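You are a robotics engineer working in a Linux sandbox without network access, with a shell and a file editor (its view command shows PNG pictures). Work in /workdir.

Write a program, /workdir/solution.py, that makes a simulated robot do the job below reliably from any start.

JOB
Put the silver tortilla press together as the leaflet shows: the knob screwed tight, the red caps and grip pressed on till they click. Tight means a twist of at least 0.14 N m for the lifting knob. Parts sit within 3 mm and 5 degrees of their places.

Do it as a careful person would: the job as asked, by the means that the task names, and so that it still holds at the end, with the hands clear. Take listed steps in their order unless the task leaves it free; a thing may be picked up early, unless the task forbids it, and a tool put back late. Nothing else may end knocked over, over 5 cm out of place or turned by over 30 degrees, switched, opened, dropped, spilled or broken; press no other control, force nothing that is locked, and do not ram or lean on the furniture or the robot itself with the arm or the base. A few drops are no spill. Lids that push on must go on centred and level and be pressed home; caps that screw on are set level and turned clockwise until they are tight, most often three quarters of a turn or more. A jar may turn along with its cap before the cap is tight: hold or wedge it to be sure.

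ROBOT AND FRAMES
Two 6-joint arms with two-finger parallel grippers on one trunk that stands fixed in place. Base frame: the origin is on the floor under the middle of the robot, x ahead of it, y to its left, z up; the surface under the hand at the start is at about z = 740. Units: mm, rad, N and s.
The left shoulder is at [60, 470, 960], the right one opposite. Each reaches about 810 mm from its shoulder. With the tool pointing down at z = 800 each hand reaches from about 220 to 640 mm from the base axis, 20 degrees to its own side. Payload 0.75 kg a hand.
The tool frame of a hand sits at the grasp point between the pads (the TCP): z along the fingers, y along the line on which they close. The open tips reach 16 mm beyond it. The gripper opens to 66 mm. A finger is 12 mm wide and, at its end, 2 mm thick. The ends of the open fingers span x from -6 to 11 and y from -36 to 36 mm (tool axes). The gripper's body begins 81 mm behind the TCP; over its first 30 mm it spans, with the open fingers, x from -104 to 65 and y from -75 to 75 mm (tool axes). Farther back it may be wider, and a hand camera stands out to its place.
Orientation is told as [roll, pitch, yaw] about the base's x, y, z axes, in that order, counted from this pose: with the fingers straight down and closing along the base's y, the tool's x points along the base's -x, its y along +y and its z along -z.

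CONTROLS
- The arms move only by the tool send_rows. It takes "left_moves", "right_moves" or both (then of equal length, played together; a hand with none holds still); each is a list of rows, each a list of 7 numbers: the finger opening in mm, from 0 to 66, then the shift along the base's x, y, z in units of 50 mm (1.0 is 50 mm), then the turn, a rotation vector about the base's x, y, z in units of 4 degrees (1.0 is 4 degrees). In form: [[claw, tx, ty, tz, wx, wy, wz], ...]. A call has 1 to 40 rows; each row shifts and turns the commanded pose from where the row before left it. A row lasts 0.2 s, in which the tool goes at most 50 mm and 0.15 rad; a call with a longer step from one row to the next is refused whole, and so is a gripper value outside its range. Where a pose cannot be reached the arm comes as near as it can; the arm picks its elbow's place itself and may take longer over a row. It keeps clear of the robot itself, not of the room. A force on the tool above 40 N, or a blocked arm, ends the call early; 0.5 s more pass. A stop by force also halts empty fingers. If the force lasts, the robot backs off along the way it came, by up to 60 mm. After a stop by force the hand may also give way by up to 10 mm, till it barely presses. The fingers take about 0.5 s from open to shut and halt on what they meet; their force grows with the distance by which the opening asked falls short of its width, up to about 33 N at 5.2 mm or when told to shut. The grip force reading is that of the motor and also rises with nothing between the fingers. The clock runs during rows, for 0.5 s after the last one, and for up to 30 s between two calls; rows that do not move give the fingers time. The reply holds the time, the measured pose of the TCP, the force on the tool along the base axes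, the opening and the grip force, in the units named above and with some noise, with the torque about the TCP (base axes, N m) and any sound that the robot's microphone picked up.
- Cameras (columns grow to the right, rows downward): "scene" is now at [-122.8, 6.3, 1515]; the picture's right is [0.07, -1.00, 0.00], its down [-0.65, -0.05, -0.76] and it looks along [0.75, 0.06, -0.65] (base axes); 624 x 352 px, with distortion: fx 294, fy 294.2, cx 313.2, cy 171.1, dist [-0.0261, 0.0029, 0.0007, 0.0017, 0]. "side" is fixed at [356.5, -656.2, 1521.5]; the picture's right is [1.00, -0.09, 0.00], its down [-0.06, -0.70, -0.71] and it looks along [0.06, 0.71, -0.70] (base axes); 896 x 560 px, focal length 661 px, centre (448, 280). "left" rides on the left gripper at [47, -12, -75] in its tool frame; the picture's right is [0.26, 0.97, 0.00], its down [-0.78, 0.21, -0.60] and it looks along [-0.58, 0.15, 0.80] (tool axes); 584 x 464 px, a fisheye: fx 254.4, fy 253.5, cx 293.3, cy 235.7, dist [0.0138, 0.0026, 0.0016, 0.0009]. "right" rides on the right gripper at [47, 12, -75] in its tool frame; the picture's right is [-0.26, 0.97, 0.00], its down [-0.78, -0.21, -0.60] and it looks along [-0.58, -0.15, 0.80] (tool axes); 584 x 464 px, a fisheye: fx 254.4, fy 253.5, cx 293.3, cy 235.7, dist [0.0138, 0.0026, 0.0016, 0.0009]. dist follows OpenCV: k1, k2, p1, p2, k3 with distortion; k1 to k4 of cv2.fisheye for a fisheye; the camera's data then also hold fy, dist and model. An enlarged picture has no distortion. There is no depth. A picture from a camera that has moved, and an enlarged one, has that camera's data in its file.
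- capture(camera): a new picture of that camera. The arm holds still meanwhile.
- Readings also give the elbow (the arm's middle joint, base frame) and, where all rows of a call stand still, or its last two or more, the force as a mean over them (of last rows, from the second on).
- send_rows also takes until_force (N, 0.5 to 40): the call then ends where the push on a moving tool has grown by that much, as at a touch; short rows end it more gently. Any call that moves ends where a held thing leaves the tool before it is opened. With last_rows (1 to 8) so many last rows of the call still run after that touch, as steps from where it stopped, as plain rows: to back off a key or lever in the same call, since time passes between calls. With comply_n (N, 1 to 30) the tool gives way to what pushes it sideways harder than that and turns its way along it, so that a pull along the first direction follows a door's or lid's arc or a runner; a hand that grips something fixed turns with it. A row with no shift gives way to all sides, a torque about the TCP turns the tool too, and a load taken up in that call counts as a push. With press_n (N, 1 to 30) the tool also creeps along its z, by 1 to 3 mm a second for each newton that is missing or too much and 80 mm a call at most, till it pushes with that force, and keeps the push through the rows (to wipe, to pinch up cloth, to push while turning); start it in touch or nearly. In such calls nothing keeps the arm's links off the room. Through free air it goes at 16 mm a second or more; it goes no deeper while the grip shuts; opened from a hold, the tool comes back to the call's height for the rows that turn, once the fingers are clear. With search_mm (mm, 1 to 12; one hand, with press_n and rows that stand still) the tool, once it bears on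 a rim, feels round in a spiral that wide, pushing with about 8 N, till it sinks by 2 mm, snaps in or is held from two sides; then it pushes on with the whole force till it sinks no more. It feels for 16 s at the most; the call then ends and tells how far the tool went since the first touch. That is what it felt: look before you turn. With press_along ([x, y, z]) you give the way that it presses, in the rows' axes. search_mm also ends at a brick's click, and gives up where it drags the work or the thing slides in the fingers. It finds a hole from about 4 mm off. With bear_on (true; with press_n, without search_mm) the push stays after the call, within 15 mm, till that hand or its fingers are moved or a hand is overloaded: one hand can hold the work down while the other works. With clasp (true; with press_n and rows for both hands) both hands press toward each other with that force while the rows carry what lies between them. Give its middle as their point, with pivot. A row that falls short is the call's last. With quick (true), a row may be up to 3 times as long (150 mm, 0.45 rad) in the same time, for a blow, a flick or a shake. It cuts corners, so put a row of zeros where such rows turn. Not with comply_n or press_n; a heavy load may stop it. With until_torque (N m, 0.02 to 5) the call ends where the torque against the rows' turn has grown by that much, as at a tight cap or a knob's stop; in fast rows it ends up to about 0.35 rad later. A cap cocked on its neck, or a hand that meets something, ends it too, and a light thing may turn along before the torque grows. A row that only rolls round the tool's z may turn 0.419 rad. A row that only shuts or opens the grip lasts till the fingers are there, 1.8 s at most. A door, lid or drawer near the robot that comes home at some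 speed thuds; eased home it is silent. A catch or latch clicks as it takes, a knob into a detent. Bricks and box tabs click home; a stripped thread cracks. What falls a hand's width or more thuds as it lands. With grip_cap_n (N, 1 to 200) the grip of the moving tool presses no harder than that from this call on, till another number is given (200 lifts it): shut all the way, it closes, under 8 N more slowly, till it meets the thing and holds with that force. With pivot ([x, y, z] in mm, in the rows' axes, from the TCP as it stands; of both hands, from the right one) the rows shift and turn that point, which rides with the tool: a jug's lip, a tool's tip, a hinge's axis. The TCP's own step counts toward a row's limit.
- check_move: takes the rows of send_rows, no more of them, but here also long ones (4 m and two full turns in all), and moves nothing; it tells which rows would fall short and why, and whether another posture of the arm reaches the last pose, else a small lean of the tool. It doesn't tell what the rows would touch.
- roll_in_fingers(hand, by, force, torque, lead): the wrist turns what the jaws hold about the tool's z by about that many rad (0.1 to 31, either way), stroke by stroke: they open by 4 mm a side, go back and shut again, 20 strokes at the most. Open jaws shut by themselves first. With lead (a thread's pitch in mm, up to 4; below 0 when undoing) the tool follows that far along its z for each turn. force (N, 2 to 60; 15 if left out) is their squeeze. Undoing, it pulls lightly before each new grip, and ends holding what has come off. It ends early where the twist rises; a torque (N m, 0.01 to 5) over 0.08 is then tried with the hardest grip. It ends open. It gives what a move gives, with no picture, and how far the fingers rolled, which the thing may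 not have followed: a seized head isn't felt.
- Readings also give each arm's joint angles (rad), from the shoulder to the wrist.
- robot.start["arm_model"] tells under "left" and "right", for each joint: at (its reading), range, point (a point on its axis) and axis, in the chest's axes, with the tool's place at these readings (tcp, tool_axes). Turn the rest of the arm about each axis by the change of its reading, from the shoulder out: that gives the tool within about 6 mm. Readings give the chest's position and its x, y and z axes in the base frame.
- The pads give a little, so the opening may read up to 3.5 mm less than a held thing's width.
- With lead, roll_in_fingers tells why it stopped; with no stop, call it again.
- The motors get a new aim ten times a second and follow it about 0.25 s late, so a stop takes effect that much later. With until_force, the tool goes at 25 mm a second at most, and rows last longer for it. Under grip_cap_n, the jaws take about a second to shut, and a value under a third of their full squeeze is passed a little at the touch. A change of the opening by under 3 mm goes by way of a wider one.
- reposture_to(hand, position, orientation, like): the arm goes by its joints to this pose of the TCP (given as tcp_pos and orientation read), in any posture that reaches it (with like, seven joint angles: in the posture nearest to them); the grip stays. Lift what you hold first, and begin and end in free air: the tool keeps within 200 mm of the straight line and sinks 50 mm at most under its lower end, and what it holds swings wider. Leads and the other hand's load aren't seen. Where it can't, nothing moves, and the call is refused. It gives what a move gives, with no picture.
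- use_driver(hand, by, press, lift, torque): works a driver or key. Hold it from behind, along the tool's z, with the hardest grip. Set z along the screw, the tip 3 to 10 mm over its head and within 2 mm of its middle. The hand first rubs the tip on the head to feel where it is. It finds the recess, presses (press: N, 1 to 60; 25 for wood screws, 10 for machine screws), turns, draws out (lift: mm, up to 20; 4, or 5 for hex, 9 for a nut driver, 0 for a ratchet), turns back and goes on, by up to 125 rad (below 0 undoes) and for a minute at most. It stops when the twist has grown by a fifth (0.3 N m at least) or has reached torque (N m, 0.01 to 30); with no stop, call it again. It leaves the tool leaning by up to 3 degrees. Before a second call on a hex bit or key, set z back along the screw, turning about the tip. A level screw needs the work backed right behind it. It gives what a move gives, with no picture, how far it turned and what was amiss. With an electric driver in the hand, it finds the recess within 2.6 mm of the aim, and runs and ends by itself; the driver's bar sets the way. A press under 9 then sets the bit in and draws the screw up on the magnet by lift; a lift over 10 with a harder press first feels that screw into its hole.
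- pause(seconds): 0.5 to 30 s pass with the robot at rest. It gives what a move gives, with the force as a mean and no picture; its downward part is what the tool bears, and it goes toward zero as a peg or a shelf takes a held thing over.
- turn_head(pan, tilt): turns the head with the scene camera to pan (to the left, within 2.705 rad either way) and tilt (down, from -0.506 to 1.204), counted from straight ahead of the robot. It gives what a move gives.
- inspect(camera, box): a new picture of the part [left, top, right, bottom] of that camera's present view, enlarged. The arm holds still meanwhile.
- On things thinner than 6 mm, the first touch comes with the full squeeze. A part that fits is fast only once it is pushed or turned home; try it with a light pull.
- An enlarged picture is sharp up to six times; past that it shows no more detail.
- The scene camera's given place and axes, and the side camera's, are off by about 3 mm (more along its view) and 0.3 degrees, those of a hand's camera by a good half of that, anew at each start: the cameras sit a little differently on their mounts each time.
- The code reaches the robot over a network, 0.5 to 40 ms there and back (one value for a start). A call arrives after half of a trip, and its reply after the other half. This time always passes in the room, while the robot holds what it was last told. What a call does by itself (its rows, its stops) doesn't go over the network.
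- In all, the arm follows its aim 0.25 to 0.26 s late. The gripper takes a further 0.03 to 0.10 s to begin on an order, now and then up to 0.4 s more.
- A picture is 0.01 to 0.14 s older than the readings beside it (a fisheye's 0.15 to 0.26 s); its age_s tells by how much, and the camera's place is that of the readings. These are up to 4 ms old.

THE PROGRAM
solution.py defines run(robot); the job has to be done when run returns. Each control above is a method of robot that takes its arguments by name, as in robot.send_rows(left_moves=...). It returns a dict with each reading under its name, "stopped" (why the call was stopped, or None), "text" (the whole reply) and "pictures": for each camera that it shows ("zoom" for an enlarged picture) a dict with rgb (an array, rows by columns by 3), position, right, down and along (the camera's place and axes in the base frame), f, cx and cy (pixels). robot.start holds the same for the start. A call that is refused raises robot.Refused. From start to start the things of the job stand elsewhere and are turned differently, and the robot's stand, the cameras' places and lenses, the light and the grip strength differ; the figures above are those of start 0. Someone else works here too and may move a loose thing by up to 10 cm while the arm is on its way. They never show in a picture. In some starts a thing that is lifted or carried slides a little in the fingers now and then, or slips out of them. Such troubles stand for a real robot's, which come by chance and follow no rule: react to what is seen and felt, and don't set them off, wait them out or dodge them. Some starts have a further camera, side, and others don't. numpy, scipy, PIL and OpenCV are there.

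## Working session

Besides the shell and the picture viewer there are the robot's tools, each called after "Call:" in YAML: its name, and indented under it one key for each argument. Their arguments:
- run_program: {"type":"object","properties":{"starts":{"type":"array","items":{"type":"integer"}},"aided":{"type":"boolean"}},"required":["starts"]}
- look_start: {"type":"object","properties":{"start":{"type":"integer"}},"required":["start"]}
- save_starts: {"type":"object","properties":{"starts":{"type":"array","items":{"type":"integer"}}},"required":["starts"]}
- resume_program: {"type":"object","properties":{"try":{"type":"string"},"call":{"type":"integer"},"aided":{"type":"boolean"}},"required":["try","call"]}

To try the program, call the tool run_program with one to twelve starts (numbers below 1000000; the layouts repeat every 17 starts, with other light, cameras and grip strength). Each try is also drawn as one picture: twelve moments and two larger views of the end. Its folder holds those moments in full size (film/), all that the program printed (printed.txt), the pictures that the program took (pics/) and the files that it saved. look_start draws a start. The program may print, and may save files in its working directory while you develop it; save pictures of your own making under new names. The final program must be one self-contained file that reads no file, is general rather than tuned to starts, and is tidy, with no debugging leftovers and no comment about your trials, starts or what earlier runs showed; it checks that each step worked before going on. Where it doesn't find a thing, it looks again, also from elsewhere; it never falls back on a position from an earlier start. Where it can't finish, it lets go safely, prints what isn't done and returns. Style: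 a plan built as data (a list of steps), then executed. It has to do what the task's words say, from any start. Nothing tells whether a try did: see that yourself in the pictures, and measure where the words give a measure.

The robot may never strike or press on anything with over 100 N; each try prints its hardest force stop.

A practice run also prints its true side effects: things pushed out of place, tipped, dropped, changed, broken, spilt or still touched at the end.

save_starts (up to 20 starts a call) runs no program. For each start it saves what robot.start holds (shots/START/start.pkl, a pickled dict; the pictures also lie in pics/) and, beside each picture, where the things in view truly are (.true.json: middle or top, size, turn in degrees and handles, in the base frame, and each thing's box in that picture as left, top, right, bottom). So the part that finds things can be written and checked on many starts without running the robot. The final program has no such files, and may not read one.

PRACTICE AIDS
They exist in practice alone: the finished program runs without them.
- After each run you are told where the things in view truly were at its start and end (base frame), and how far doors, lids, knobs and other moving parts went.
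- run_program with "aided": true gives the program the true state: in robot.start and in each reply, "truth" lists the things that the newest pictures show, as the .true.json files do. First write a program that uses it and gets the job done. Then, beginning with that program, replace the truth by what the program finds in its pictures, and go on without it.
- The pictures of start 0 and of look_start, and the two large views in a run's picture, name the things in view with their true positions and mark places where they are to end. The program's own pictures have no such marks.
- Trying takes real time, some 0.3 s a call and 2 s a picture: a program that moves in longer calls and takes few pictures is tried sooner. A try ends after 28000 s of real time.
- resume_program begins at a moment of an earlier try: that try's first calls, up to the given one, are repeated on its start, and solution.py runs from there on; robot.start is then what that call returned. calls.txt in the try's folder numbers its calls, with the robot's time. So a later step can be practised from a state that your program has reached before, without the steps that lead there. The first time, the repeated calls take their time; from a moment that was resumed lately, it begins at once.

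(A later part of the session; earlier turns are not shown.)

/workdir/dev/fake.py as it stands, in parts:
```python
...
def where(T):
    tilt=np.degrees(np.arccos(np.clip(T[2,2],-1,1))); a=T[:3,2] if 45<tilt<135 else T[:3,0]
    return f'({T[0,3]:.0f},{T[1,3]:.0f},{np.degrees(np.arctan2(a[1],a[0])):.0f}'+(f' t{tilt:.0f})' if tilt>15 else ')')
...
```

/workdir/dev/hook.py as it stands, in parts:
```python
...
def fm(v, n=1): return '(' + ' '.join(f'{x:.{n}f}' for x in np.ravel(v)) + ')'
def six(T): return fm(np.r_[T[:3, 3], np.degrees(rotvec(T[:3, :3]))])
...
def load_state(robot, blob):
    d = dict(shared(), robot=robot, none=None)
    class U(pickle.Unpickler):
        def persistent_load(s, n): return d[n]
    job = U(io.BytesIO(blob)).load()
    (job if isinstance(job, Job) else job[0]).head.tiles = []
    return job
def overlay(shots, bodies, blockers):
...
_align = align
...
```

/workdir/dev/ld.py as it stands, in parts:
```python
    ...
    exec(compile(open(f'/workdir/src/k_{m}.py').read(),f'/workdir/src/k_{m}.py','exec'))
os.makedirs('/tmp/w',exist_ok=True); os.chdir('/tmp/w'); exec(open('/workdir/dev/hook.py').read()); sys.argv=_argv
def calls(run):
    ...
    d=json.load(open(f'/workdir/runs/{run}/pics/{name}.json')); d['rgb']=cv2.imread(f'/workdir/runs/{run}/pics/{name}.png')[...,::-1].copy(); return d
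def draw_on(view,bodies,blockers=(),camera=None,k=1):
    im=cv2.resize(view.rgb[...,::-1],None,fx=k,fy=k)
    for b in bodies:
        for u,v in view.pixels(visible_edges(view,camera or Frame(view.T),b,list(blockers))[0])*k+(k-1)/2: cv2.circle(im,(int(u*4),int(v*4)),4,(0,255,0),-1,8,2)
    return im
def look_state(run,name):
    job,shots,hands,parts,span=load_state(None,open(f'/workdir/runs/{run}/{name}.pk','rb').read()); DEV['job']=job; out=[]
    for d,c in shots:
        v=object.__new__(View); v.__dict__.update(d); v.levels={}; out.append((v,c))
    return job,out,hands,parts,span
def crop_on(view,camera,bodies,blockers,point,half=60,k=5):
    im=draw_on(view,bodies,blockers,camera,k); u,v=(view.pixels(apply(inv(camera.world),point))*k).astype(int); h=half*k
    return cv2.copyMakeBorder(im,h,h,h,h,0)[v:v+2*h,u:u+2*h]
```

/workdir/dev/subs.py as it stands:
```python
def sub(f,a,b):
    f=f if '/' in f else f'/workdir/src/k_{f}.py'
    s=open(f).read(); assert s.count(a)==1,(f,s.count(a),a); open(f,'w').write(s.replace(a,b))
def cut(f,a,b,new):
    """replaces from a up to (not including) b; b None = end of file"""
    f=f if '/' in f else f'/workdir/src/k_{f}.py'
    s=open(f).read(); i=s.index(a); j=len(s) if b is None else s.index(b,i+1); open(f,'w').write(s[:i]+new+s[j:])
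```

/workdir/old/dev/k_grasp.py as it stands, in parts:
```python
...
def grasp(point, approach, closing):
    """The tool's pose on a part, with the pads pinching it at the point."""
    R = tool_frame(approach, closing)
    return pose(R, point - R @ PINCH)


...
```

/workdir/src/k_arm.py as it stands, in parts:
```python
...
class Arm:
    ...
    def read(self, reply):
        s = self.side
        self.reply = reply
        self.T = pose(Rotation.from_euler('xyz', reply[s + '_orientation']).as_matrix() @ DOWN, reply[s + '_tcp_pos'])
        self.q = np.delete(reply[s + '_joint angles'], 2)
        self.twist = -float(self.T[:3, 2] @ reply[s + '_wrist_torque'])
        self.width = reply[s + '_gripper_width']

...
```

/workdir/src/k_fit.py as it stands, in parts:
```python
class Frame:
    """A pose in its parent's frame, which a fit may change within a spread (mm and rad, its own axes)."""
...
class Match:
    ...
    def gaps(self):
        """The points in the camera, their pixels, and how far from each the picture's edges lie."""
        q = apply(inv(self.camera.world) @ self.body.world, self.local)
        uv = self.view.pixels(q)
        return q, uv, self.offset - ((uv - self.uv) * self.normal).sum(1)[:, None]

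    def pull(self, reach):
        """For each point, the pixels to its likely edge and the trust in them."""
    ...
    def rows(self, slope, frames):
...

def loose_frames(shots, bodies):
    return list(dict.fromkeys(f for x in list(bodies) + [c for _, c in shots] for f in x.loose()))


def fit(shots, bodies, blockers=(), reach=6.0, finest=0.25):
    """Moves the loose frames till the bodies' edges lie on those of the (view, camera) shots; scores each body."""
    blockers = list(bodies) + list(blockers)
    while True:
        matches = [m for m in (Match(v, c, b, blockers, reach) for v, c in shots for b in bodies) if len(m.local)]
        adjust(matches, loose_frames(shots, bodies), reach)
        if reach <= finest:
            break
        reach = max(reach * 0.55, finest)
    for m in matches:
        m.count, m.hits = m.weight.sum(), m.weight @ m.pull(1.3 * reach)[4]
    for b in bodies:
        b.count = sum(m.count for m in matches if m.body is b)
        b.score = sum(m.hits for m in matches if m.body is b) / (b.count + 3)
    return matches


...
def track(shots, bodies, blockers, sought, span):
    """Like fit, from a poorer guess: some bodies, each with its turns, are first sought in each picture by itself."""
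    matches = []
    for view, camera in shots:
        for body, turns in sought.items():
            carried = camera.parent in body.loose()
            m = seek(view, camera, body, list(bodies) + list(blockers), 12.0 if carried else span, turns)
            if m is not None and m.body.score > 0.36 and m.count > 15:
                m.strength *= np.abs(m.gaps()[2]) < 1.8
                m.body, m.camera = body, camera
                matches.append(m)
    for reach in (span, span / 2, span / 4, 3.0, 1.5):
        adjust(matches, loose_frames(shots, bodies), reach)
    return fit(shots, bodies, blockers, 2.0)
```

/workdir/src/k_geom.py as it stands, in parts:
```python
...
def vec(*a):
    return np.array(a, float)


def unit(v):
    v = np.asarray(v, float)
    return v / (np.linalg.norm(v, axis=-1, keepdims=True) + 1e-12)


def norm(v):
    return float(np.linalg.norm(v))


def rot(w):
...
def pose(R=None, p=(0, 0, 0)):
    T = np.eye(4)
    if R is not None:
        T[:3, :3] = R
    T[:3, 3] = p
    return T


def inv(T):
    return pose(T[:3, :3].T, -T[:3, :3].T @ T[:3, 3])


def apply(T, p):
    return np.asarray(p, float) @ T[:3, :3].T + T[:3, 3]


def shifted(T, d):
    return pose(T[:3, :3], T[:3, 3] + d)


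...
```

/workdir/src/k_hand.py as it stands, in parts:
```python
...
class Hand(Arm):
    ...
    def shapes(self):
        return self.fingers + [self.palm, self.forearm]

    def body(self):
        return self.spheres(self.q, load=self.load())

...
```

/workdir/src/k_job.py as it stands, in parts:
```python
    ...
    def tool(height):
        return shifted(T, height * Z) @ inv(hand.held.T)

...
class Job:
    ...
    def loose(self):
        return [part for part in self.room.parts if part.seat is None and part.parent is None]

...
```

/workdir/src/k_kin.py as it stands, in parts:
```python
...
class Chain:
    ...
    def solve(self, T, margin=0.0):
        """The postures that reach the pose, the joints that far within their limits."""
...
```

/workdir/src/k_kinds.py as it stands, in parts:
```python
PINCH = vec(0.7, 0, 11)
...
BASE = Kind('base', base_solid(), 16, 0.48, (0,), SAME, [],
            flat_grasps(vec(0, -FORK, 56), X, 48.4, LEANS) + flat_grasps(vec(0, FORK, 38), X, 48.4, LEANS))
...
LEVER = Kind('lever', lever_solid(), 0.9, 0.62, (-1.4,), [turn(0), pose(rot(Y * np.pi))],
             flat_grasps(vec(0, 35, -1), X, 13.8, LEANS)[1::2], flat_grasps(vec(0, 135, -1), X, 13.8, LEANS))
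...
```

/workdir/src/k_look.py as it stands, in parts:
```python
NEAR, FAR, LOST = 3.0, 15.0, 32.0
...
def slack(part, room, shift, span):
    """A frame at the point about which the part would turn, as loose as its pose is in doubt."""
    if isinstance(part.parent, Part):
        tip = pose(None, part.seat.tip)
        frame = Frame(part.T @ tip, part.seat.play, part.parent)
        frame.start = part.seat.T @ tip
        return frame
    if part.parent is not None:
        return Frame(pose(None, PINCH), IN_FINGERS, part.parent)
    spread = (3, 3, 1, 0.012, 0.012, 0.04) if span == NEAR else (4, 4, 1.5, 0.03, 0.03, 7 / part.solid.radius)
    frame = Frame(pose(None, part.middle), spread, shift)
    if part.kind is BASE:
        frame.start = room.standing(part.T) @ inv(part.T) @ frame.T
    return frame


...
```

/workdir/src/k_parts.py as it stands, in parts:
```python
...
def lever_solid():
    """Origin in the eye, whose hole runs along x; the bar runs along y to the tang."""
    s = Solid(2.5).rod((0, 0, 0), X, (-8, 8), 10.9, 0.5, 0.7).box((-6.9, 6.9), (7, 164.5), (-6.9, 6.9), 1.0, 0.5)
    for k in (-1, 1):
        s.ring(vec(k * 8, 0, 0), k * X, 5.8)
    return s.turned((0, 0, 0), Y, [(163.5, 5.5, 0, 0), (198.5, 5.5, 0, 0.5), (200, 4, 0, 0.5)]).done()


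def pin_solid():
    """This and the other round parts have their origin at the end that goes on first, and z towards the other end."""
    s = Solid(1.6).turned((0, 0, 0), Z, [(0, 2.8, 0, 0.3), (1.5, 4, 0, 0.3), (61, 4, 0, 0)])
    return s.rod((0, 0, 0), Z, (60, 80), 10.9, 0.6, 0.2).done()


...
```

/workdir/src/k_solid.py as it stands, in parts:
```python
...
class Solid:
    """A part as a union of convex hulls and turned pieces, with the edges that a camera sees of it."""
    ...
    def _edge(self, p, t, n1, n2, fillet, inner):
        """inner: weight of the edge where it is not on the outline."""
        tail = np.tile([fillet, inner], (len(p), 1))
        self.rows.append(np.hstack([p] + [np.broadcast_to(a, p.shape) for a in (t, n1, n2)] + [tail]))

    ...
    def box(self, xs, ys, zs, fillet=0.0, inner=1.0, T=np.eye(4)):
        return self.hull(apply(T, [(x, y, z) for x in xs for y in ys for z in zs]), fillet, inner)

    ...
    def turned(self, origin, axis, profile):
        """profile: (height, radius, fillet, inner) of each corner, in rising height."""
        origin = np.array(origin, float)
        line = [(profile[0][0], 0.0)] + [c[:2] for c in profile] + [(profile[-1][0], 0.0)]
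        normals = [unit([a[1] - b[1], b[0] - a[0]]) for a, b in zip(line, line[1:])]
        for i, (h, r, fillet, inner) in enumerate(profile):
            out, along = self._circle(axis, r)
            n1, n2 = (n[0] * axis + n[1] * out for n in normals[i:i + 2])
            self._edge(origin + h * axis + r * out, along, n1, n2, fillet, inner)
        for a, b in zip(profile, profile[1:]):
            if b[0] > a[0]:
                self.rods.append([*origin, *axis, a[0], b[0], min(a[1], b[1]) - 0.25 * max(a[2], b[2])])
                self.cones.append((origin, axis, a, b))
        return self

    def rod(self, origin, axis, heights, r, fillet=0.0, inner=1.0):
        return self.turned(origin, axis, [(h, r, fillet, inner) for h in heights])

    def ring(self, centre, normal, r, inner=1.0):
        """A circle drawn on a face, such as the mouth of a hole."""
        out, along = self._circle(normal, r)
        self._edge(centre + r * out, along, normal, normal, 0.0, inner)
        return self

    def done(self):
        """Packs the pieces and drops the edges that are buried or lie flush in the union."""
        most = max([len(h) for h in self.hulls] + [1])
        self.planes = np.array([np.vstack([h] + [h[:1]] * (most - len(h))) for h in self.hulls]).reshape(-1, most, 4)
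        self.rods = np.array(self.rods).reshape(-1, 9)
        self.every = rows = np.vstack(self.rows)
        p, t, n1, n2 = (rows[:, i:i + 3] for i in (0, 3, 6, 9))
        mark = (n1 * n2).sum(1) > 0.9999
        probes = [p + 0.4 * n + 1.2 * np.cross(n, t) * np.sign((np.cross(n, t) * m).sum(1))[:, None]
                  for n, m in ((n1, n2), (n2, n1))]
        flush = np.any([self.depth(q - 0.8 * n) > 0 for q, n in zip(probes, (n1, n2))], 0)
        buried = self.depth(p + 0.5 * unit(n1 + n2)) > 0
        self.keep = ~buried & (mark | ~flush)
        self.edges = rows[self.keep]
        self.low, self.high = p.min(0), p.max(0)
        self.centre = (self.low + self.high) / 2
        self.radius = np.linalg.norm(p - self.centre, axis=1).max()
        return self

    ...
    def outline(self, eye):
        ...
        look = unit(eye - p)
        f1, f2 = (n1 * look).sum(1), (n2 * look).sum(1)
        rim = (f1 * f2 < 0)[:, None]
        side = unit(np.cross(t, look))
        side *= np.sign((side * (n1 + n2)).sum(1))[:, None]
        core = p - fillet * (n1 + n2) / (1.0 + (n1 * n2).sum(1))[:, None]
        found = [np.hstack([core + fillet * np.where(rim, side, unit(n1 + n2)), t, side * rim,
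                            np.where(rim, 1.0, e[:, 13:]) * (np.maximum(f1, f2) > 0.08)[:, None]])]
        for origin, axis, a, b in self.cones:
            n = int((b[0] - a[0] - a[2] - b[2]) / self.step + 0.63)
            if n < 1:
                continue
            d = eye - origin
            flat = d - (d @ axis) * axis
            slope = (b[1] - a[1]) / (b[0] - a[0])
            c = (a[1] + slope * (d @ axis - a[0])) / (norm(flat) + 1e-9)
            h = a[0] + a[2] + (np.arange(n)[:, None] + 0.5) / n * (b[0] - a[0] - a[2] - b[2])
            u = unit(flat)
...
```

```bash
cd /workdir; cat dev/t6.py | head -60; for s in 3 13 7 5; do grep -E 'look .* 32 ' runs/042_start$s/log.txt | grep -E 'look (lr|rl)|FAIL' | sed 's/ tool.*slip/ slip/; s/\/[0-9]*//g' | cut -c1-110 | head -7; done
```

```text
# offline survey on the saved zooms of runs 038/039; writes dev/lay/N.pkl
import os,time; os.environ['MODS']='k_geom k_cam k_solid k_fit k_parts k_kinds k_room k_find'
exec(open('/workdir/dev/lib.py').read())
N={'base':'press base','lower plate':'lower press plate','upper plate':'upper press plate','lever':'press lever','pin':'pivot pin','grip':'lever grip','cap':'pin cap','knob':'lifting knob'}
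class R:
    def __init__(s,r): s.r=r; s.z=[load(f) for f in zooms(r)]
    def turn_head(s,**k): pass
    def capture(s,camera):
        f=sorted(glob.glob(f'/workdir/runs/{s.r}/pics/*scene.png'))[-1]; d=json.load(open(f.replace('.png','.json'))); d['rgb']=cv2.imread(f)[:,:,::-1].copy(); return {'pictures':{'scene':d}}
def closeup(s,p,size):
    return min(s.robot.z,key=lambda z:np.abs((z.project(p)-(312,176))/(312,176)).max()+abs(np.log(max(size,330)/(352*norm(p-z.T[:3,3])/z.f[0])))*.5)
Head.closeup=closeup; ex=examine; sc=[]
def examine(*a):
    b=ex(*a); sc.append(b.score); return b
os.makedirs('/workdir/dev/lay',exist_ok=True)
for s in map(int,sys.argv[1:]):
    r=os.path.basename(glob.glob(f'/workdir/runs/03[89]_start{s}')[0]); _,_,tr,ml,mr=pickle.load(open(f'/workdir/runs/{r}/survey.pkl','rb'))
    room=Room(); room.parts=[Part(k) for k in (BASE,UPPER,LOWER,LEVER,PIN,PIN,GRIP,KNOB,CAP,CAP)]; h=Head(R(r),room); h.overlook(0); o=[]; es=[]
    for p in room.parts:
        del sc[:]; h.locate(p); ts=[t for t in tr if t['name']==N[p.name]]; t=min(ts,key=lambda t:norm(p.middle-t['centre'])); e=p.middle-t['centre']; tl=np.degrees(np.arccos(np.clip(p.T[2,2],-1,1))); es.append(e)
        o.append(f"{p.name[:2]}{'' if p.found else '!!'} {'/'.join(f'{x*100:.0f}' for x in sc)} e{norm(e):.0f}"+(f" t{tl:.0f}" if tl>9 else ''))
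    print(s,' | '.join(o),flush=True); pickle.dump((room.board.T,[(p.name,p.T) for p in room.parts],ml,mr,np.median(es,0)),open(f'/workdir/dev/lay/{s}.pkl','wb'))
[54 130]    look r 32 FAIL cap:0.39 (0.0 0.0 0.0) tool (-0.3 0.3 1.1 -0.3 -0.5 -0.4) 
[234 353]    look lr 32 ok base:0.60 lower:0.77 (-0.6 -0.3 0.6) (0.4 -2.3 -1.1) slip(0.3 1.0 2.3 -0.1 -0.9 0.8
[272 400]    look rl 32 ok base:0.46 upper:0.61 lower:0.58 (0.9 0.7 -0.4) (-7.6 2.4 -4.7) slip(0.8 -0.0 0.2 0.
[330 467]    look rl 32 ok base:0.52 upper:0.55 lower:0.48 pin:0.55 (-0.6 -0.5 0.2) (-6.0 14.2 9.8) slip(-1.2 
[386 535]    look lr 32 ok base:0.63 upper:0.61 lower:0.57 pin:0.52 cap:0.70 (-0.4 -0.0 -0.7) (-2.7 3.7 5.6) s
[604 863]    look rl 32 ok base:0.47 upper:0.53 lower:0.73 lever:0.67 pin:0.75 knob:0.51 cap:0.74 (-0.1 0.4 -5
[693 960]    look rl 32 ok base:0.51 upper:0.57 lower:0.72 lever:0.59 pin:0.52 pin:0.67 knob:0.51 cap:0.74 (-0
[350 528]    look lr 32 ok base:0.58 lower:0.76 (0.4 0.3 0.0) (3.8 0.8 -0.1) slip(0.2 -0.4 0.4 0.1 -0.0 -0.1)
[412 596]    look lr 32 ok base:0.61 upper:0.57 lower:0.63 (-0.3 -0.2 0.0) (-0.2 0.9 -1.1) slip(-0.6 -1.0 -0.7
[468 660]    look lr 32 ok base:0.63 upper:0.52 lower:0.63 pin:0.53 (0.9 -0.8 -0.8) (0.4 -1.7 -2.0) slip(1.0 -
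[549 756]    look rl 32 ok base:0.59 upper:0.66 lower:0.58 pin:0.56 cap:0.74 (0.7 -0.4 -1.1) (-2.0 -7.3 -2.1) 
[739 1057]    look lr 32 FAIL base:0.43 upper:0.52 lower:0.52 lever:0.36 pin:0.78 knob:0.63 cap:0.43 (0.0 0.0 
[815 1146]    look lr 32 ok base:0.46 upper:0.54 lower:0.58 lever:0.47 pin:0.78 knob:0.66 cap:0.44 (0.1 0.9 1.
[888 1232]    look lr 32 ok base:0.48 upper:0.56 lower:0.59 lever:0.49 pin:0.80 knob:0.68 cap:0.45 (0.1 0.3 3.
[192 326]    look lr 32 ok base:0.61 lower:0.71 (-1.1 -0.9 -1.0) (2.5 1.0 -1.4) slip(-0.3 -0.1 0.5 0.1 0.8 -0.
[232 374]    look lr 32 ok base:0.68 upper:0.58 lower:0.76 (1.0 0.2 -0.6) (-1.2 -3.0 -1.9) slip(1.8 -0.1 -1.8 
[285 439]    look lr 32 ok base:0.64 upper:0.58 lower:0.61 pin:0.58 (2.6 -0.4 -0.0) (4.0 -0.3 0.5) slip(0.1 0.
[350 514]    look rl 32 ok base:0.61 upper:0.65 lower:0.73 pin:0.57 cap:0.81 (-0.9 -0.3 0.3) (8.5 5.3 5.0) sli
[530 812]    look lr 32 ok base:0.46 upper:0.59 lower:0.61 lever:0.54 pin:0.80 knob:0.66 cap:0.63 (0.5 1.0 0.6
[546 829]    look lr 32 FAIL base:0.50 upper:0.54 lower:0.62 lever:0.40 pin:0.76 knob:0.00 cap:0.65 (0.0 0.0 0
[584 886]    look lr 32 ok base:0.49 upper:0.61 lower:0.62 lever:0.60 pin:0.81 knob:0.59 cap:0.65 (3.1 -0.1 0.
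[283 420]    look lr 32 ok base:0.56 lower:0.77 (-0.1 -0.0 0.3) (2.2 5.7 0.3) slip(-1.8 1.5 2.7 -0.8 1.5 -0.0)
[343 484]    look rl 32 ok base:0.57 upper:0.63 lower:0.68 (0.9 -0.2 -0.4) (10.2 -0.8 -3.5) slip(2.3 0.7 -1.6 
[419 563]    look lr 32 ok base:0.63 upper:0.65 lower:0.67 pin:0.64 (2.5 -0.2 -0.5) (-3.3 0.9 -8.1) slip(1.1 0
[493 643]    look rl 32 ok base:0.56 upper:0.63 lower:0.69 pin:0.58 cap:0.80 (-2.2 1.2 0.7) (-0.9 -4.7 -12.1) 
[922 1150]    look r 32 FAIL pin:0.07 (0.0 0.0 0.0) tool (-1.0 -0.2 -0.7 0.2 -0.8 -3.0) 
[934 1166]    look r 32 FAIL pin:0.13 (0.0 0.0 0.0) tool (-0.1 -0.0 -0.1 0.0 -0.1 -2.5) 
```

```bash
cd /workdir; cat > /tmp/t2.py <<'E'
exec(open('/workdir/dev/ld.py').read())
ims=[]
_seek=seek
def seek(view,camera,body,blockers,span,turns):
    m=_seek(view,camera,body,blockers,span,turns)
    if m is not None: print('  seek',body.name,len(turns),f'{m.body.score:.2f} {m.count:.0f}',six(inv(body.world)@m.body.world))
    return m
job,shots,hands,parts,span=look_state('042_start13','lk_739_32')
_align(shots,hands,parts,span)
for v,c in shots: ims.append(draw_on(v,[parts[0]],[],c,1.4))
job,shots,hands,parts,span=look_state('042_start3','lk_54_32')
print(_align(shots,hands,parts,span))
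v,c=shots[0]; im=crop_on(v,c,parts,[],parts[0].middle,65,5)
cv2.imwrite('/workdir/pics/a.png',np.hstack([cv2.resize(i,(int(i.shape[1]*560/i.shape[0]),560)) for i in ims+[im]]))
E
sed -i 's/def draw_on(view,bodies,blockers=(),camera=None,k=1):/def draw_on(view,bodies,blockers=(),camera=None,k=1.0):/' dev/ld.py; python3 /tmp/t2.py
```

```text
  seek base 3 0.44 170 (-0.7 1.0 -21.7 -0.6 2.2 0.2)
  seek upper plate 3 0.76 74 (0.5 -1.1 -0.3 0.4 0.5 -0.1)
  seek lower plate 3 0.24 12 (-3.6 21.6 34.1 0.6 0.6 3.8)
  seek lever 13 0.61 110 (-1.5 -14.7 3.7 -0.8 0.6 0.0)
  seek base 3 0.45 320 (9.9 1.7 -6.8 -0.5 -0.4 -0.3)
  seek upper plate 3 0.55 178 (9.5 6.1 -12.2 0.3 -2.2 0.2)
  seek lower plate 3 0.68 81 (12.3 13.3 -10.0 -1.8 1.5 -2.8)
  seek lever 13 0.40 150 (18.8 4.6 17.9 -10.5 0.8 2.0)
  seek cap 1 0.89 60 (-1.7 -1.0 -7.1 -0.1 -0.5 0.0)
False
```

View /workdir/pics/a.png

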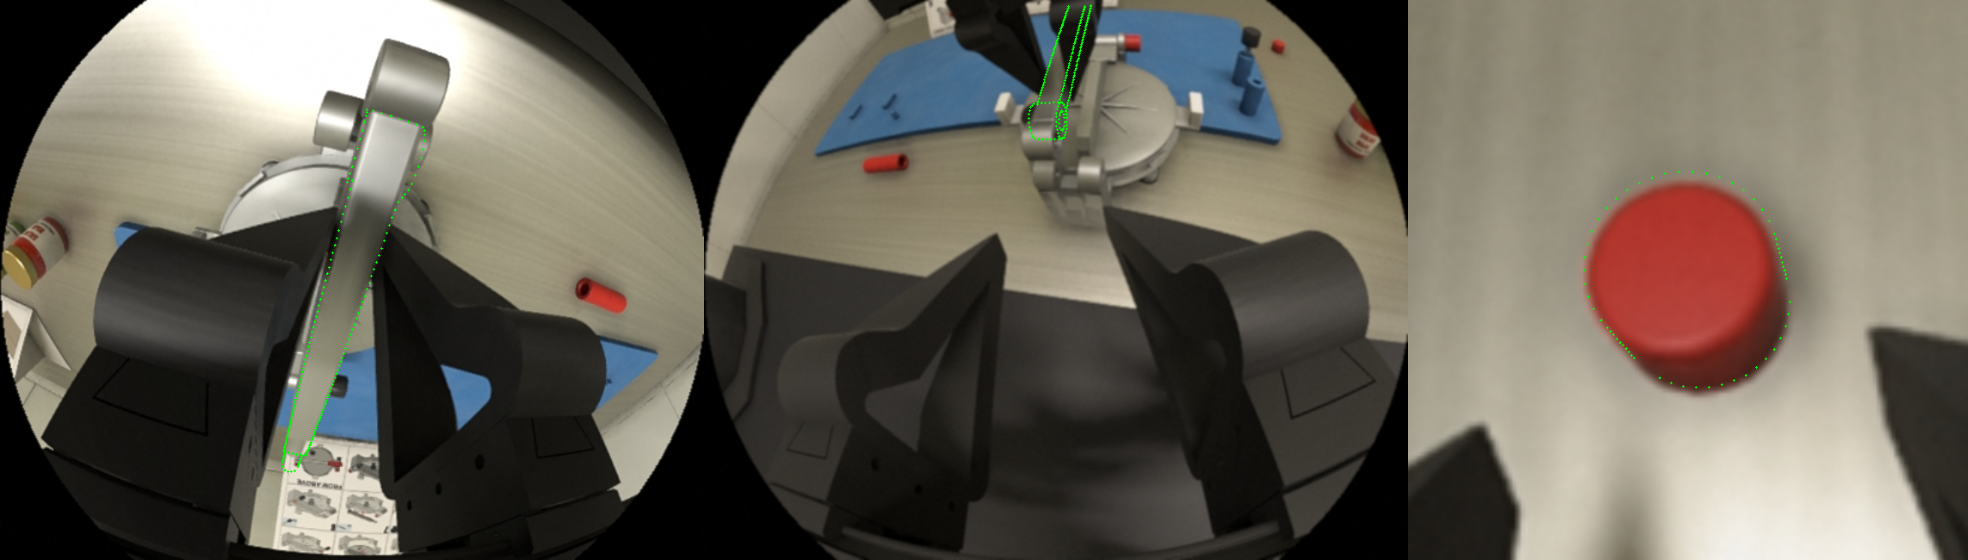

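```bash
cd /workdir; cat > dev/bench.py <<'E'
"""bench.py VARIANTFILE run... : re-fits saved wide looks, plain and perturbed"""
exec(open('/workdir/dev/ld.py').read())
import glob
if os.path.exists(sys.argv[1]): exec(open(sys.argv[1]).read())
res={}
for run in sys.argv[2:]:
    for f in sorted(glob.glob(f'/workdir/runs/{run}/lk_*_32.pk')):
        nm=f.split('/')[-1][:-3]; out=[]
        for k in range(2):
            job,shots,hands,parts,span=look_state(run,nm); rng=np.random.default_rng(int(nm.split('_')[1]))
            if k:
                for h in hands:
                    h.tool.T=h.tool.T@pose(rot(rng.normal(size=3)*0.02),rng.normal(size=3)*3)
                    if h.held is not None: h.held.T=pose(None,PINCH)@pose(rot(Y*rng.normal()*0.12),rng.normal(size=3)*(4,0,2))@pose(None,-PINCH)@h.held.T
            ok=_align(shots,hands,parts,span)
            out.append((ok,min(p.score/p.kind.score for p in parts),apply(inv(hands[0].now)@parts[0].world,np.zeros(3)),apply(inv(hands[0].now)@parts[-1].world,np.zeros(3))))
        res[run,nm]=out
a=list(res.values())
print(sys.argv[1],len(a),'ok',[sum(o[k][0] for o in a) for k in (0,1)],'score',[round(np.mean([o[k][1] for o in a]),3) for k in (0,1)],
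      'diff',np.percentile([max(norm(o[0][j]-o[1][j]) for j in (2,3)) for o in a if o[0][0]],(50,75,90,100)))
print(' '.join(f'{r[9:]}/{n[3:-3]}:{o[0][1]:.2f},{o[1][1]:.2f}' for (r,n),o in res.items() if min(o[0][1],o[1][1])<0.75))
E
cat > /tmp/v1.py <<'E'
def adjust(matches, frames, reach, blur=np.inf):
    spread = np.concatenate([np.maximum(f.spread, 1e-5) for f in frames] + [[]])
    for _ in range(4 if frames else 0):
        moved = np.concatenate([f.moved() for f in frames])
        prior = spread ** -2.0 / np.where(spread > 1e-4, np.maximum(np.abs(moved) / (1.5 * spread), 1), 1)
        H, g = np.diag(prior), -prior * moved
        for m in matches:
            gap, trust, slope, sigma, _ = m.pull(reach)
            J = m.rows(slope, frames)
            w = trust / (2.0 * min(sigma, blur)) ** 2
            H += (J.T * w) @ J
            g += (J.T * w) @ gap
        for f, d in zip(frames, (1.3 if blur > 99 else 1.0) * np.linalg.solve(H, g).reshape(-1, 6)):
            f.T = f.T @ pose(rot(d[3:]), d[:3])
def track(shots, bodies, blockers, sought, span):
    matches = []
    for view, camera in shots:
        for body, turns in sought.items():
            carried = camera.parent in body.loose()
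            m = seek(view, camera, body, list(bodies) + list(blockers), 14.0 if carried else span, turns)
            if m is not None and m.body.score > 0.36 and m.count > 15:
                m.strength *= (np.abs(m.gaps()[2]) < 1.8) * min(1, (m.body.score / 0.6) ** 4)
                m.body, m.camera = body, camera
                matches.append(m)
    for reach in (span, span / 2, span / 4, 3.0, 1.5):
        adjust(matches, loose_frames(shots, bodies), reach, BLUR)
    return fit(shots, bodies, blockers, FINAL)
BLUR,FINAL=3.0,1.5
E
R="042_start3 042_start13 042_start7 042_start5"; python3 dev/bench.py none $R & python3 dev/bench.py /tmp/v1.py $R; wait
```

```text
/tmp/v1.py 32 ok [29, 29] score [np.float64(0.912), np.float64(0.917)] diff [ 0.5  6.6 10.1 15.6]
3/54:0.42,0.49 13/739:0.65,0.68 13/815:0.85,0.70 13/888:0.71,0.78 7/546:0.68,0.58 7/808:0.84,0.72 5/922:0.13,0.72 5/934:0.25,0.26
none 32 ok [29, 31] score [np.float64(0.899), np.float64(0.921)] diff [ 0.5  5.6  9.8 10.7]
3/54:0.09,0.62 13/739:0.67,0.63 13/815:0.78,0.72 13/888:0.65,0.77 7/546:0.65,0.63 5/922:0.14,0.65 5/934:0.25,0.25
```

```bash
cd /workdir; cat > /tmp/t2.py <<'E'
exec(open('/workdir/dev/ld.py').read())
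exec(open('/tmp/v1.py').read())
_adj=adjust
def adjust(matches,frames,reach,*a):
    _adj(matches,frames,reach,*a)
    if any(m.body is parts[0] for m in matches):
        ms=[m for m in matches if m.body is parts[0]]
        print(f'{reach:.2f}',' '.join(fm(f.moved()*(1,1,1,57,57,57)) for f in frames if f in parts[0].loose() or f is hands[0].tool),[f'{m.pull(reach)[1].mean():.2f}' for m in ms])
for run,nm in (('042_start3','lk_54_32'),('042_start13','lk_739_32')):
    job,shots,hands,parts,span=look_state(run,nm); print(hands[0].doubt,job.room.doubt)
    _align(shots,hands,parts,span); print(parts[0].score)
E
python3 /tmp/t2.py
```

```text
[2. 0.] 6.3
32.00 (-0.0 -0.5 -0.0 0.0 0.0 -0.0) (-0.0 -0.2 -0.1 0.1 0.0 18.3) (0.2 0.0 -0.1 -0.0 0.0 0.0) ['0.79']
16.00 (0.0 -0.5 -0.0 0.0 0.0 -0.0) (-0.1 -0.2 -0.1 0.0 0.0 18.3) (0.1 0.0 -0.1 -0.0 0.0 0.0) ['0.79']
8.00 (0.0 -0.5 -0.0 0.0 0.0 -0.0) (-0.1 -0.2 -0.1 0.0 0.0 18.3) (0.1 0.0 -0.1 -0.0 0.0 0.0) ['0.79']
3.00 (0.0 -0.5 -0.0 0.0 0.0 -0.0) (-0.1 -0.2 -0.1 0.0 0.0 18.3) (0.1 0.0 -0.1 -0.0 0.0 0.0) ['0.79']
1.50 (0.0 -0.5 -0.0 0.0 0.0 -0.0) (-0.1 -0.2 -0.1 0.0 0.0 18.5) (0.1 0.0 -0.1 -0.0 0.0 0.0) ['0.79']
1.50 (-0.1 -0.5 -0.0 0.0 0.0 -0.0) (-0.0 -0.2 -0.0 0.0 0.0 -2.2) (0.0 0.0 0.0 -0.0 -0.0 -0.0) ['0.80']
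0.83 (0.0 -0.6 -0.0 0.0 0.0 -0.0) (-0.0 -0.2 -0.1 0.0 0.0 17.0) (0.2 0.0 -0.1 -0.0 0.0 0.0) ['0.79']
0.45 (0.0 -0.6 -0.0 0.0 -0.0 -0.0) (0.0 -0.3 0.1 -0.0 0.1 -3.1) (-0.0 0.0 0.1 -0.0 -0.0 -0.0) ['0.79']
0.25 (-1.7 1.2 0.0 -0.0 -0.0 0.0) (-0.3 0.8 -0.0 0.1 0.0 8.1) (-0.1 0.1 -0.2 -0.0 -0.0 0.0) ['0.35']
0.2771986335471047
[4. 0.] 2.5
32.00 (-2.0 -5.5 -5.4 -2.5 1.2 -0.5) (5.9 0.8 -3.5 1.6 3.2 -0.8) ['0.54', '0.20']
16.00 (-1.9 -5.4 -5.2 -2.5 1.1 -0.5) (5.9 0.8 -3.4 1.6 3.1 -0.8) ['0.54', '0.20']
8.00 (-1.6 -5.3 -4.1 -2.5 0.8 -0.4) (6.0 0.9 -2.9 1.5 2.8 -0.7) ['0.54', '0.20']
3.00 (-1.8 -4.8 0.6 -2.2 0.2 -0.3) (6.2 1.2 -2.0 0.9 2.2 -0.4) ['0.53', '0.17']
1.50 (-2.6 -4.7 1.4 -2.4 0.3 -0.2) (6.2 1.2 -1.8 1.1 2.1 -0.4) ['0.53', '0.15']
1.50 (-2.5 -2.0 1.0 -0.3 0.0 -0.6) (6.0 1.1 -0.9 -0.7 0.2 -0.4) ['0.61', '0.43']
0.83 (-2.5 -1.4 1.2 0.3 -0.1 -0.8) (6.5 1.1 -2.9 0.2 -0.4 0.1) ['0.55', '0.35']
0.45 (-2.4 -1.4 1.1 0.2 -0.1 -0.7) (6.7 1.2 -3.2 0.6 -0.0 0.1) ['0.47', '0.34']
0.25 (-2.5 -1.5 1.2 0.1 -0.1 -0.7) (6.7 1.3 -3.3 0.6 -0.2 0.2) ['0.44', '0.32']
0.40059987377154926
```

```bash
cd /workdir; cat > /tmp/t2.py <<'E'
exec(open('/workdir/dev/ld.py').read())
ims=[]
for run,nm in (('042_start13','lk_739_32'),('042_start7','lk_546_32')):
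    job,shots,hands,parts,span=look_state(run,nm); h=hands[0]; lever=parts[0]; v,c=shots[0]
    print(six(lever.T@h.grasp.T)); T0=inv(h.grasp.T); res=[]
    for a in np.arange(-0.5,0.51,0.1):
      for dx in (-16,-8,0,8,16):
       for dz in (-5,0,5):
        f=Frame(pose(rot(Y*a),PINCH+(dx,0,dz)),(8,1.5,8,.04,.2,.04),h.tool); b=Frame(pose(None,-PINCH)@T0,None,f,lever.solid)
        h.tool.spread=None
        fit([(v,c)],[b],h.shapes(),3.0); res.append((b.score,f.T.copy(),b))
    res.sort(key=lambda r:-r[0])
    for s,T,b in res[:40:5]: print(f'{s:.2f}',six(shifted(T,-PINCH)))
    ims.append(draw_on(v,[res[0][2]],h.shapes(),c,1.5)[:,200:700])
cv2.imwrite('/workdir/pics/a.png',np.hstack(ims))
E
python3 /tmp/t2.py
```

```text
(-3.6 -0.9 1.5 -1.0 -2.6 0.1)
0.62 (16.1 0.2 -1.7 0.6 -2.6 0.2)
0.61 (14.7 -1.3 -7.7 0.1 0.3 -0.6)
0.61 (14.7 -1.4 -7.9 0.2 0.3 -0.6)
0.55 (10.8 0.4 -1.5 -0.1 -1.8 0.0)
0.54 (10.0 -1.1 -7.7 -0.4 1.1 -0.7)
0.54 (-1.8 -0.3 -4.3 1.1 2.0 -0.9)
0.53 (8.0 -1.0 -7.0 -0.3 1.3 -0.8)
0.52 (16.4 -0.0 -3.0 -0.5 -6.4 1.0)
(0.5 0.5 -0.5 -0.3 1.4 -0.4)
0.51 (2.3 -1.1 -6.4 -0.9 1.6 -0.4)
0.49 (2.3 -1.0 -5.9 -0.8 1.4 -0.4)
0.49 (-21.1 0.6 0.1 0.1 3.3 -0.7)
0.46 (2.3 -1.3 -7.0 -0.8 -1.1 0.2)
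0.46 (2.3 -1.4 -7.4 -0.8 -0.8 0.2)
0.45 (-2.6 -1.1 -6.3 -0.7 -0.5 0.1)
0.44 (-21.1 1.1 1.8 0.0 5.2 -1.2)
0.44 (2.4 -0.3 -3.0 -0.4 -3.0 0.7)
```

View /workdir/pics/a.png

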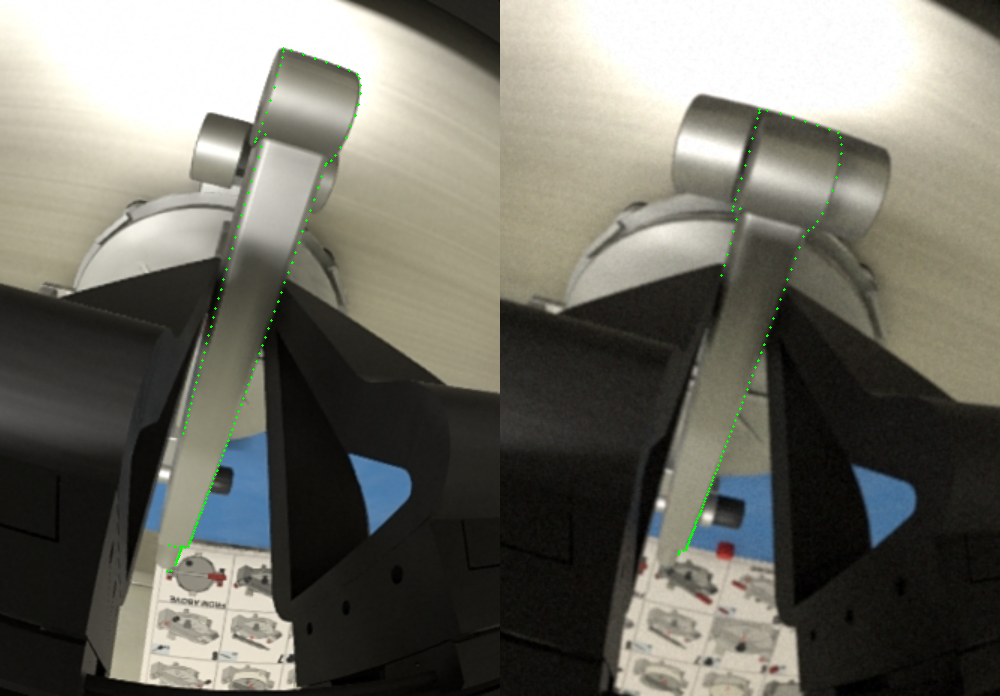

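```bash
cd /workdir; cat > /tmp/e5.py <<'E'
exec(open('/workdir/dev/subs.py').read())
sub('solid','self.cones.append((origin, axis, a, b))','self.cones.append((origin, axis, a, b, self.step))')
sub('solid','''        for origin, axis, a, b in self.cones:
            n = int((b[0] - a[0] - a[2] - b[2]) / self.step + 0.63)''','''        for origin, axis, a, b, step in self.cones:
            n = int((b[0] - a[0] - a[2] - b[2]) / step + 0.63)''')
sub('solid','''    def done(self):''','''    def crease(self, a, b, normal):
        """A straight line where two pieces meet in a hollow."""
        self._edge(np.linspace(a, b, int(norm(b - a) / self.step) + 1), unit(b - a), normal, normal, 0.0, 1.0)
        return self

    def done(self):''')
cut('parts','    s = Solid(2.5).rod((0, 0, 0), X, (-8, 8), 10.9','def pin_solid','''    s = Solid(6.0).box((-6.9, 6.9), (7, 164.5), (-6.9, 6.9), 1.0, 0.5)
    s.step = 3.0
    s.turned((0, 0, 0), Y, [(163.5, 5.5, 0, 0), (198.5, 5.5, 0, 0.5), (200, 4, 0, 0.5)])
    s.step = 1.2
    for k in (-1, 1):
        s.ring(vec(k * 8, 0, 0), k * X, 5.8).crease(vec(-5.5, 8.5, k * 6.9), vec(5.5, 8.5, k * 6.9), unit((0, 0.4, k)))
    return s.rod((0, 0, 0), X, (-8, 8), 10.9, 0.5, 0.7).done()


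''')
sub('look','''    spread = (3, 3, 1, 0.012, 0.012, 0.04) if span == NEAR else (4, 4, 1.5, 0.03, 0.03, 7 / part.solid.radius)
''','''    spread = vec(3, 3, 1, 0.012, 0.012, 0.04) if span == NEAR else vec(4, 4, 1.5, 0.03, 0.03, min(7 / part.solid.radius, 0.2))
    spread[5] *= not part.kind.round or abs(part.T[2, 2]) < 0.9
''')
cut('fit','def adjust(','def loose_frames','''def adjust(matches, frames, reach, sure=False):
    """A few steps of least squares, in which a frame far beyond its spread pulls back no harder. sure: the matches
    count in full however far off they are."""
    spread = np.concatenate([np.maximum(f.spread, 1e-5) for f in frames] + [[]])
    for _ in range(4 if frames else 0):
        moved = np.concatenate([f.moved() for f in frames])
        prior = spread ** -2.0 / np.where(spread > 1e-4, np.maximum(np.abs(moved) / (1.5 * spread), 1), 1)
        H, g = np.diag(prior), -prior * moved
        for m in matches:
            gap, trust, slope, sigma, _ = m.pull(reach)
            J = m.rows(slope, frames)
            w = trust / (2.0 * (min(sigma, 3.0) if sure else sigma)) ** 2
            H += (J.T * w) @ J
            g += (J.T * w) @ gap
        for f, d in zip(frames, (1.0 if sure else 1.3) * np.linalg.solve(H, g).reshape(-1, 6)):
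            f.T = f.T @ pose(rot(d[3:]), d[:3])


''')
sub('fit','12.0 if carried','16.0 if carried')
sub('fit','m.strength *= np.abs(m.gaps()[2]) < 1.8','m.strength *= (np.abs(m.gaps()[2]) < 1.8) * min(1, (m.body.score / 0.6) ** 4)')
sub('fit','''        adjust(matches, loose_frames(shots, bodies), reach)
    return fit(shots, bodies, blockers, 2.0)''','''        adjust(matches, loose_frames(shots, bodies), reach, sure=True)
    return fit(shots, bodies, blockers, 1.6)''')
sub('/workdir/dev/hook.py',"    (job if isinstance(job, Job) else job[0]).head.tiles = []\n","""    j = job if isinstance(job, Job) else job[0]
    j.head.tiles = []
    for t in j.room.fixed + [s for h in j.hands for s in h.shapes()]: t.solid.cones = [c if len(c) == 5 else (*c, 50.0) for c in t.solid.cones]
""")
E
python3 /tmp/e5.py; python3 dev/bench.py none 042_start3 042_start13 & python3 dev/bench.py none 042_start7 042_start5; wait; python3 /tmp/t2.py
```

```text
none 15 ok [14, 14] score [np.float64(0.965), np.float64(0.967)] diff [ 0.2  0.7  8.8 11.2]
13/739:0.50,0.53
none 17 ok [14, 15] score [np.float64(0.911), np.float64(0.93)] diff [ 0.4  6.1  9.3 15.8]
7/546:0.52,0.58 5/922:0.14,0.70 5/934:0.25,0.26
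(-3.6 -0.9 1.5 -1.0 -2.6 0.1)
0.66 (15.8 0.0 -2.3 0.9 -1.5 -0.1)
0.65 (15.8 -0.0 -2.4 0.9 -1.7 -0.0)
0.64 (15.8 0.0 -2.4 0.9 -1.6 -0.0)
0.61 (15.2 -3.3 -17.0 -1.7 -17.8 3.4)
0.58 (15.5 -1.1 -6.8 0.1 -4.7 0.5)
0.57 (15.4 -1.6 -9.3 -1.4 -6.6 0.9)
0.55 (15.0 -0.3 -5.0 -1.7 -8.5 1.6)
0.52 (15.0 0.1 -2.7 -1.4 -6.6 1.0)
(0.5 0.5 -0.5 -0.3 1.4 -0.4)
0.51 (2.3 -1.0 -5.7 -0.5 3.3 -0.8)
0.49 (2.5 -1.0 -5.7 -1.6 4.4 -1.2)
0.49 (2.5 -1.0 -5.7 -1.7 4.3 -1.2)
0.49 (2.5 -0.5 -3.9 -0.8 5.6 -1.4)
0.49 (2.4 -0.8 -4.7 -0.7 4.6 -1.2)
0.49 (2.4 -0.8 -4.8 -0.6 4.3 -1.1)
0.46 (5.4 0.4 -17.4 0.5 -25.6 -1.1)
0.45 (8.4 -1.3 12.9 0.3 32.8 -0.1)
```

```bash
cd /workdir; cat > /tmp/t2.py <<'E'
exec(open('/workdir/dev/ld.py').read())
ims=[]
_seek=seek; _track=track
def seek(view,camera,body,blockers,span,turns):
    m=_seek(view,camera,body,blockers,span,turns)
    if m is not None and body.kind in(LEVER,BASE): print('  seek',body.name,f'{m.body.score:.2f} {m.count:.0f}',six(inv(body.world)@m.body.world))
    return m
def track(shots,bodies,blockers,*a):
    ms=_track(shots,bodies,blockers,*a)
    print([f'{m.body.name}{m.hits/m.count:.2f}/{m.count:.0f}' for m in ms if m.body.kind in (LEVER,BASE)],[fm(f.moved()*(1,1,1,57,57,57)) for f in [hands[1].tool]+parts[0].loose()])
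    ims.append(np.hstack([draw_on(v,parts,bodies+blockers,c,1.5)[:520,170:720] for v,c in shots]))
for run,nm in (('042_start13','lk_739_32'),('042_start7','lk_546_32')):
    job,shots,hands,parts,span=look_state(run,nm); _align(shots,hands,parts,span)
cv2.imwrite('/workdir/pics/a.png',np.vstack(ims))
E
python3 /tmp/t2.py
```

```text
  seek base 0.44 170 (-0.7 1.0 -21.7 -0.6 2.2 0.2)
  seek lever 0.54 107 (-4.5 0.2 -21.7 12.9 3.9 -1.0)
  seek base 0.45 320 (9.9 1.7 -6.8 -0.5 -0.4 -0.3)
  seek lever 0.42 153 (-6.3 5.6 -21.6 -0.9 9.0 1.2)
['base0.35/178', 'lever0.37/105', 'base0.38/388', 'lever0.27/137'] ['(2.3 0.1 -3.9 1.7 1.1 0.7)', '(-0.4 2.9 4.7 1.4 -1.3 0.9)', '(0.3 1.1 0.6 -1.0 -7.3 0.4)']
  seek base 0.38 162 (2.3 0.6 -2.8 -2.0 0.7 -1.7)
  seek lever 0.63 75 (15.9 1.6 -10.2 -5.8 2.4 2.8)
  seek base 0.51 352 (-0.5 0.2 0.9 0.4 1.0 -0.3)
  seek lever 0.40 42 (9.8 7.0 -23.8 25.5 -0.7 3.8)
['base0.43/229', 'lever0.47/84', 'base0.49/362', 'lever0.23/126'] ['(0.0 -0.5 0.8 -0.1 -0.2 -0.3)', '(0.1 -0.7 0.3 -0.5 0.2 -0.1)', '(-1.6 -14.4 0.7 0.4 -8.4 -2.1)']
```

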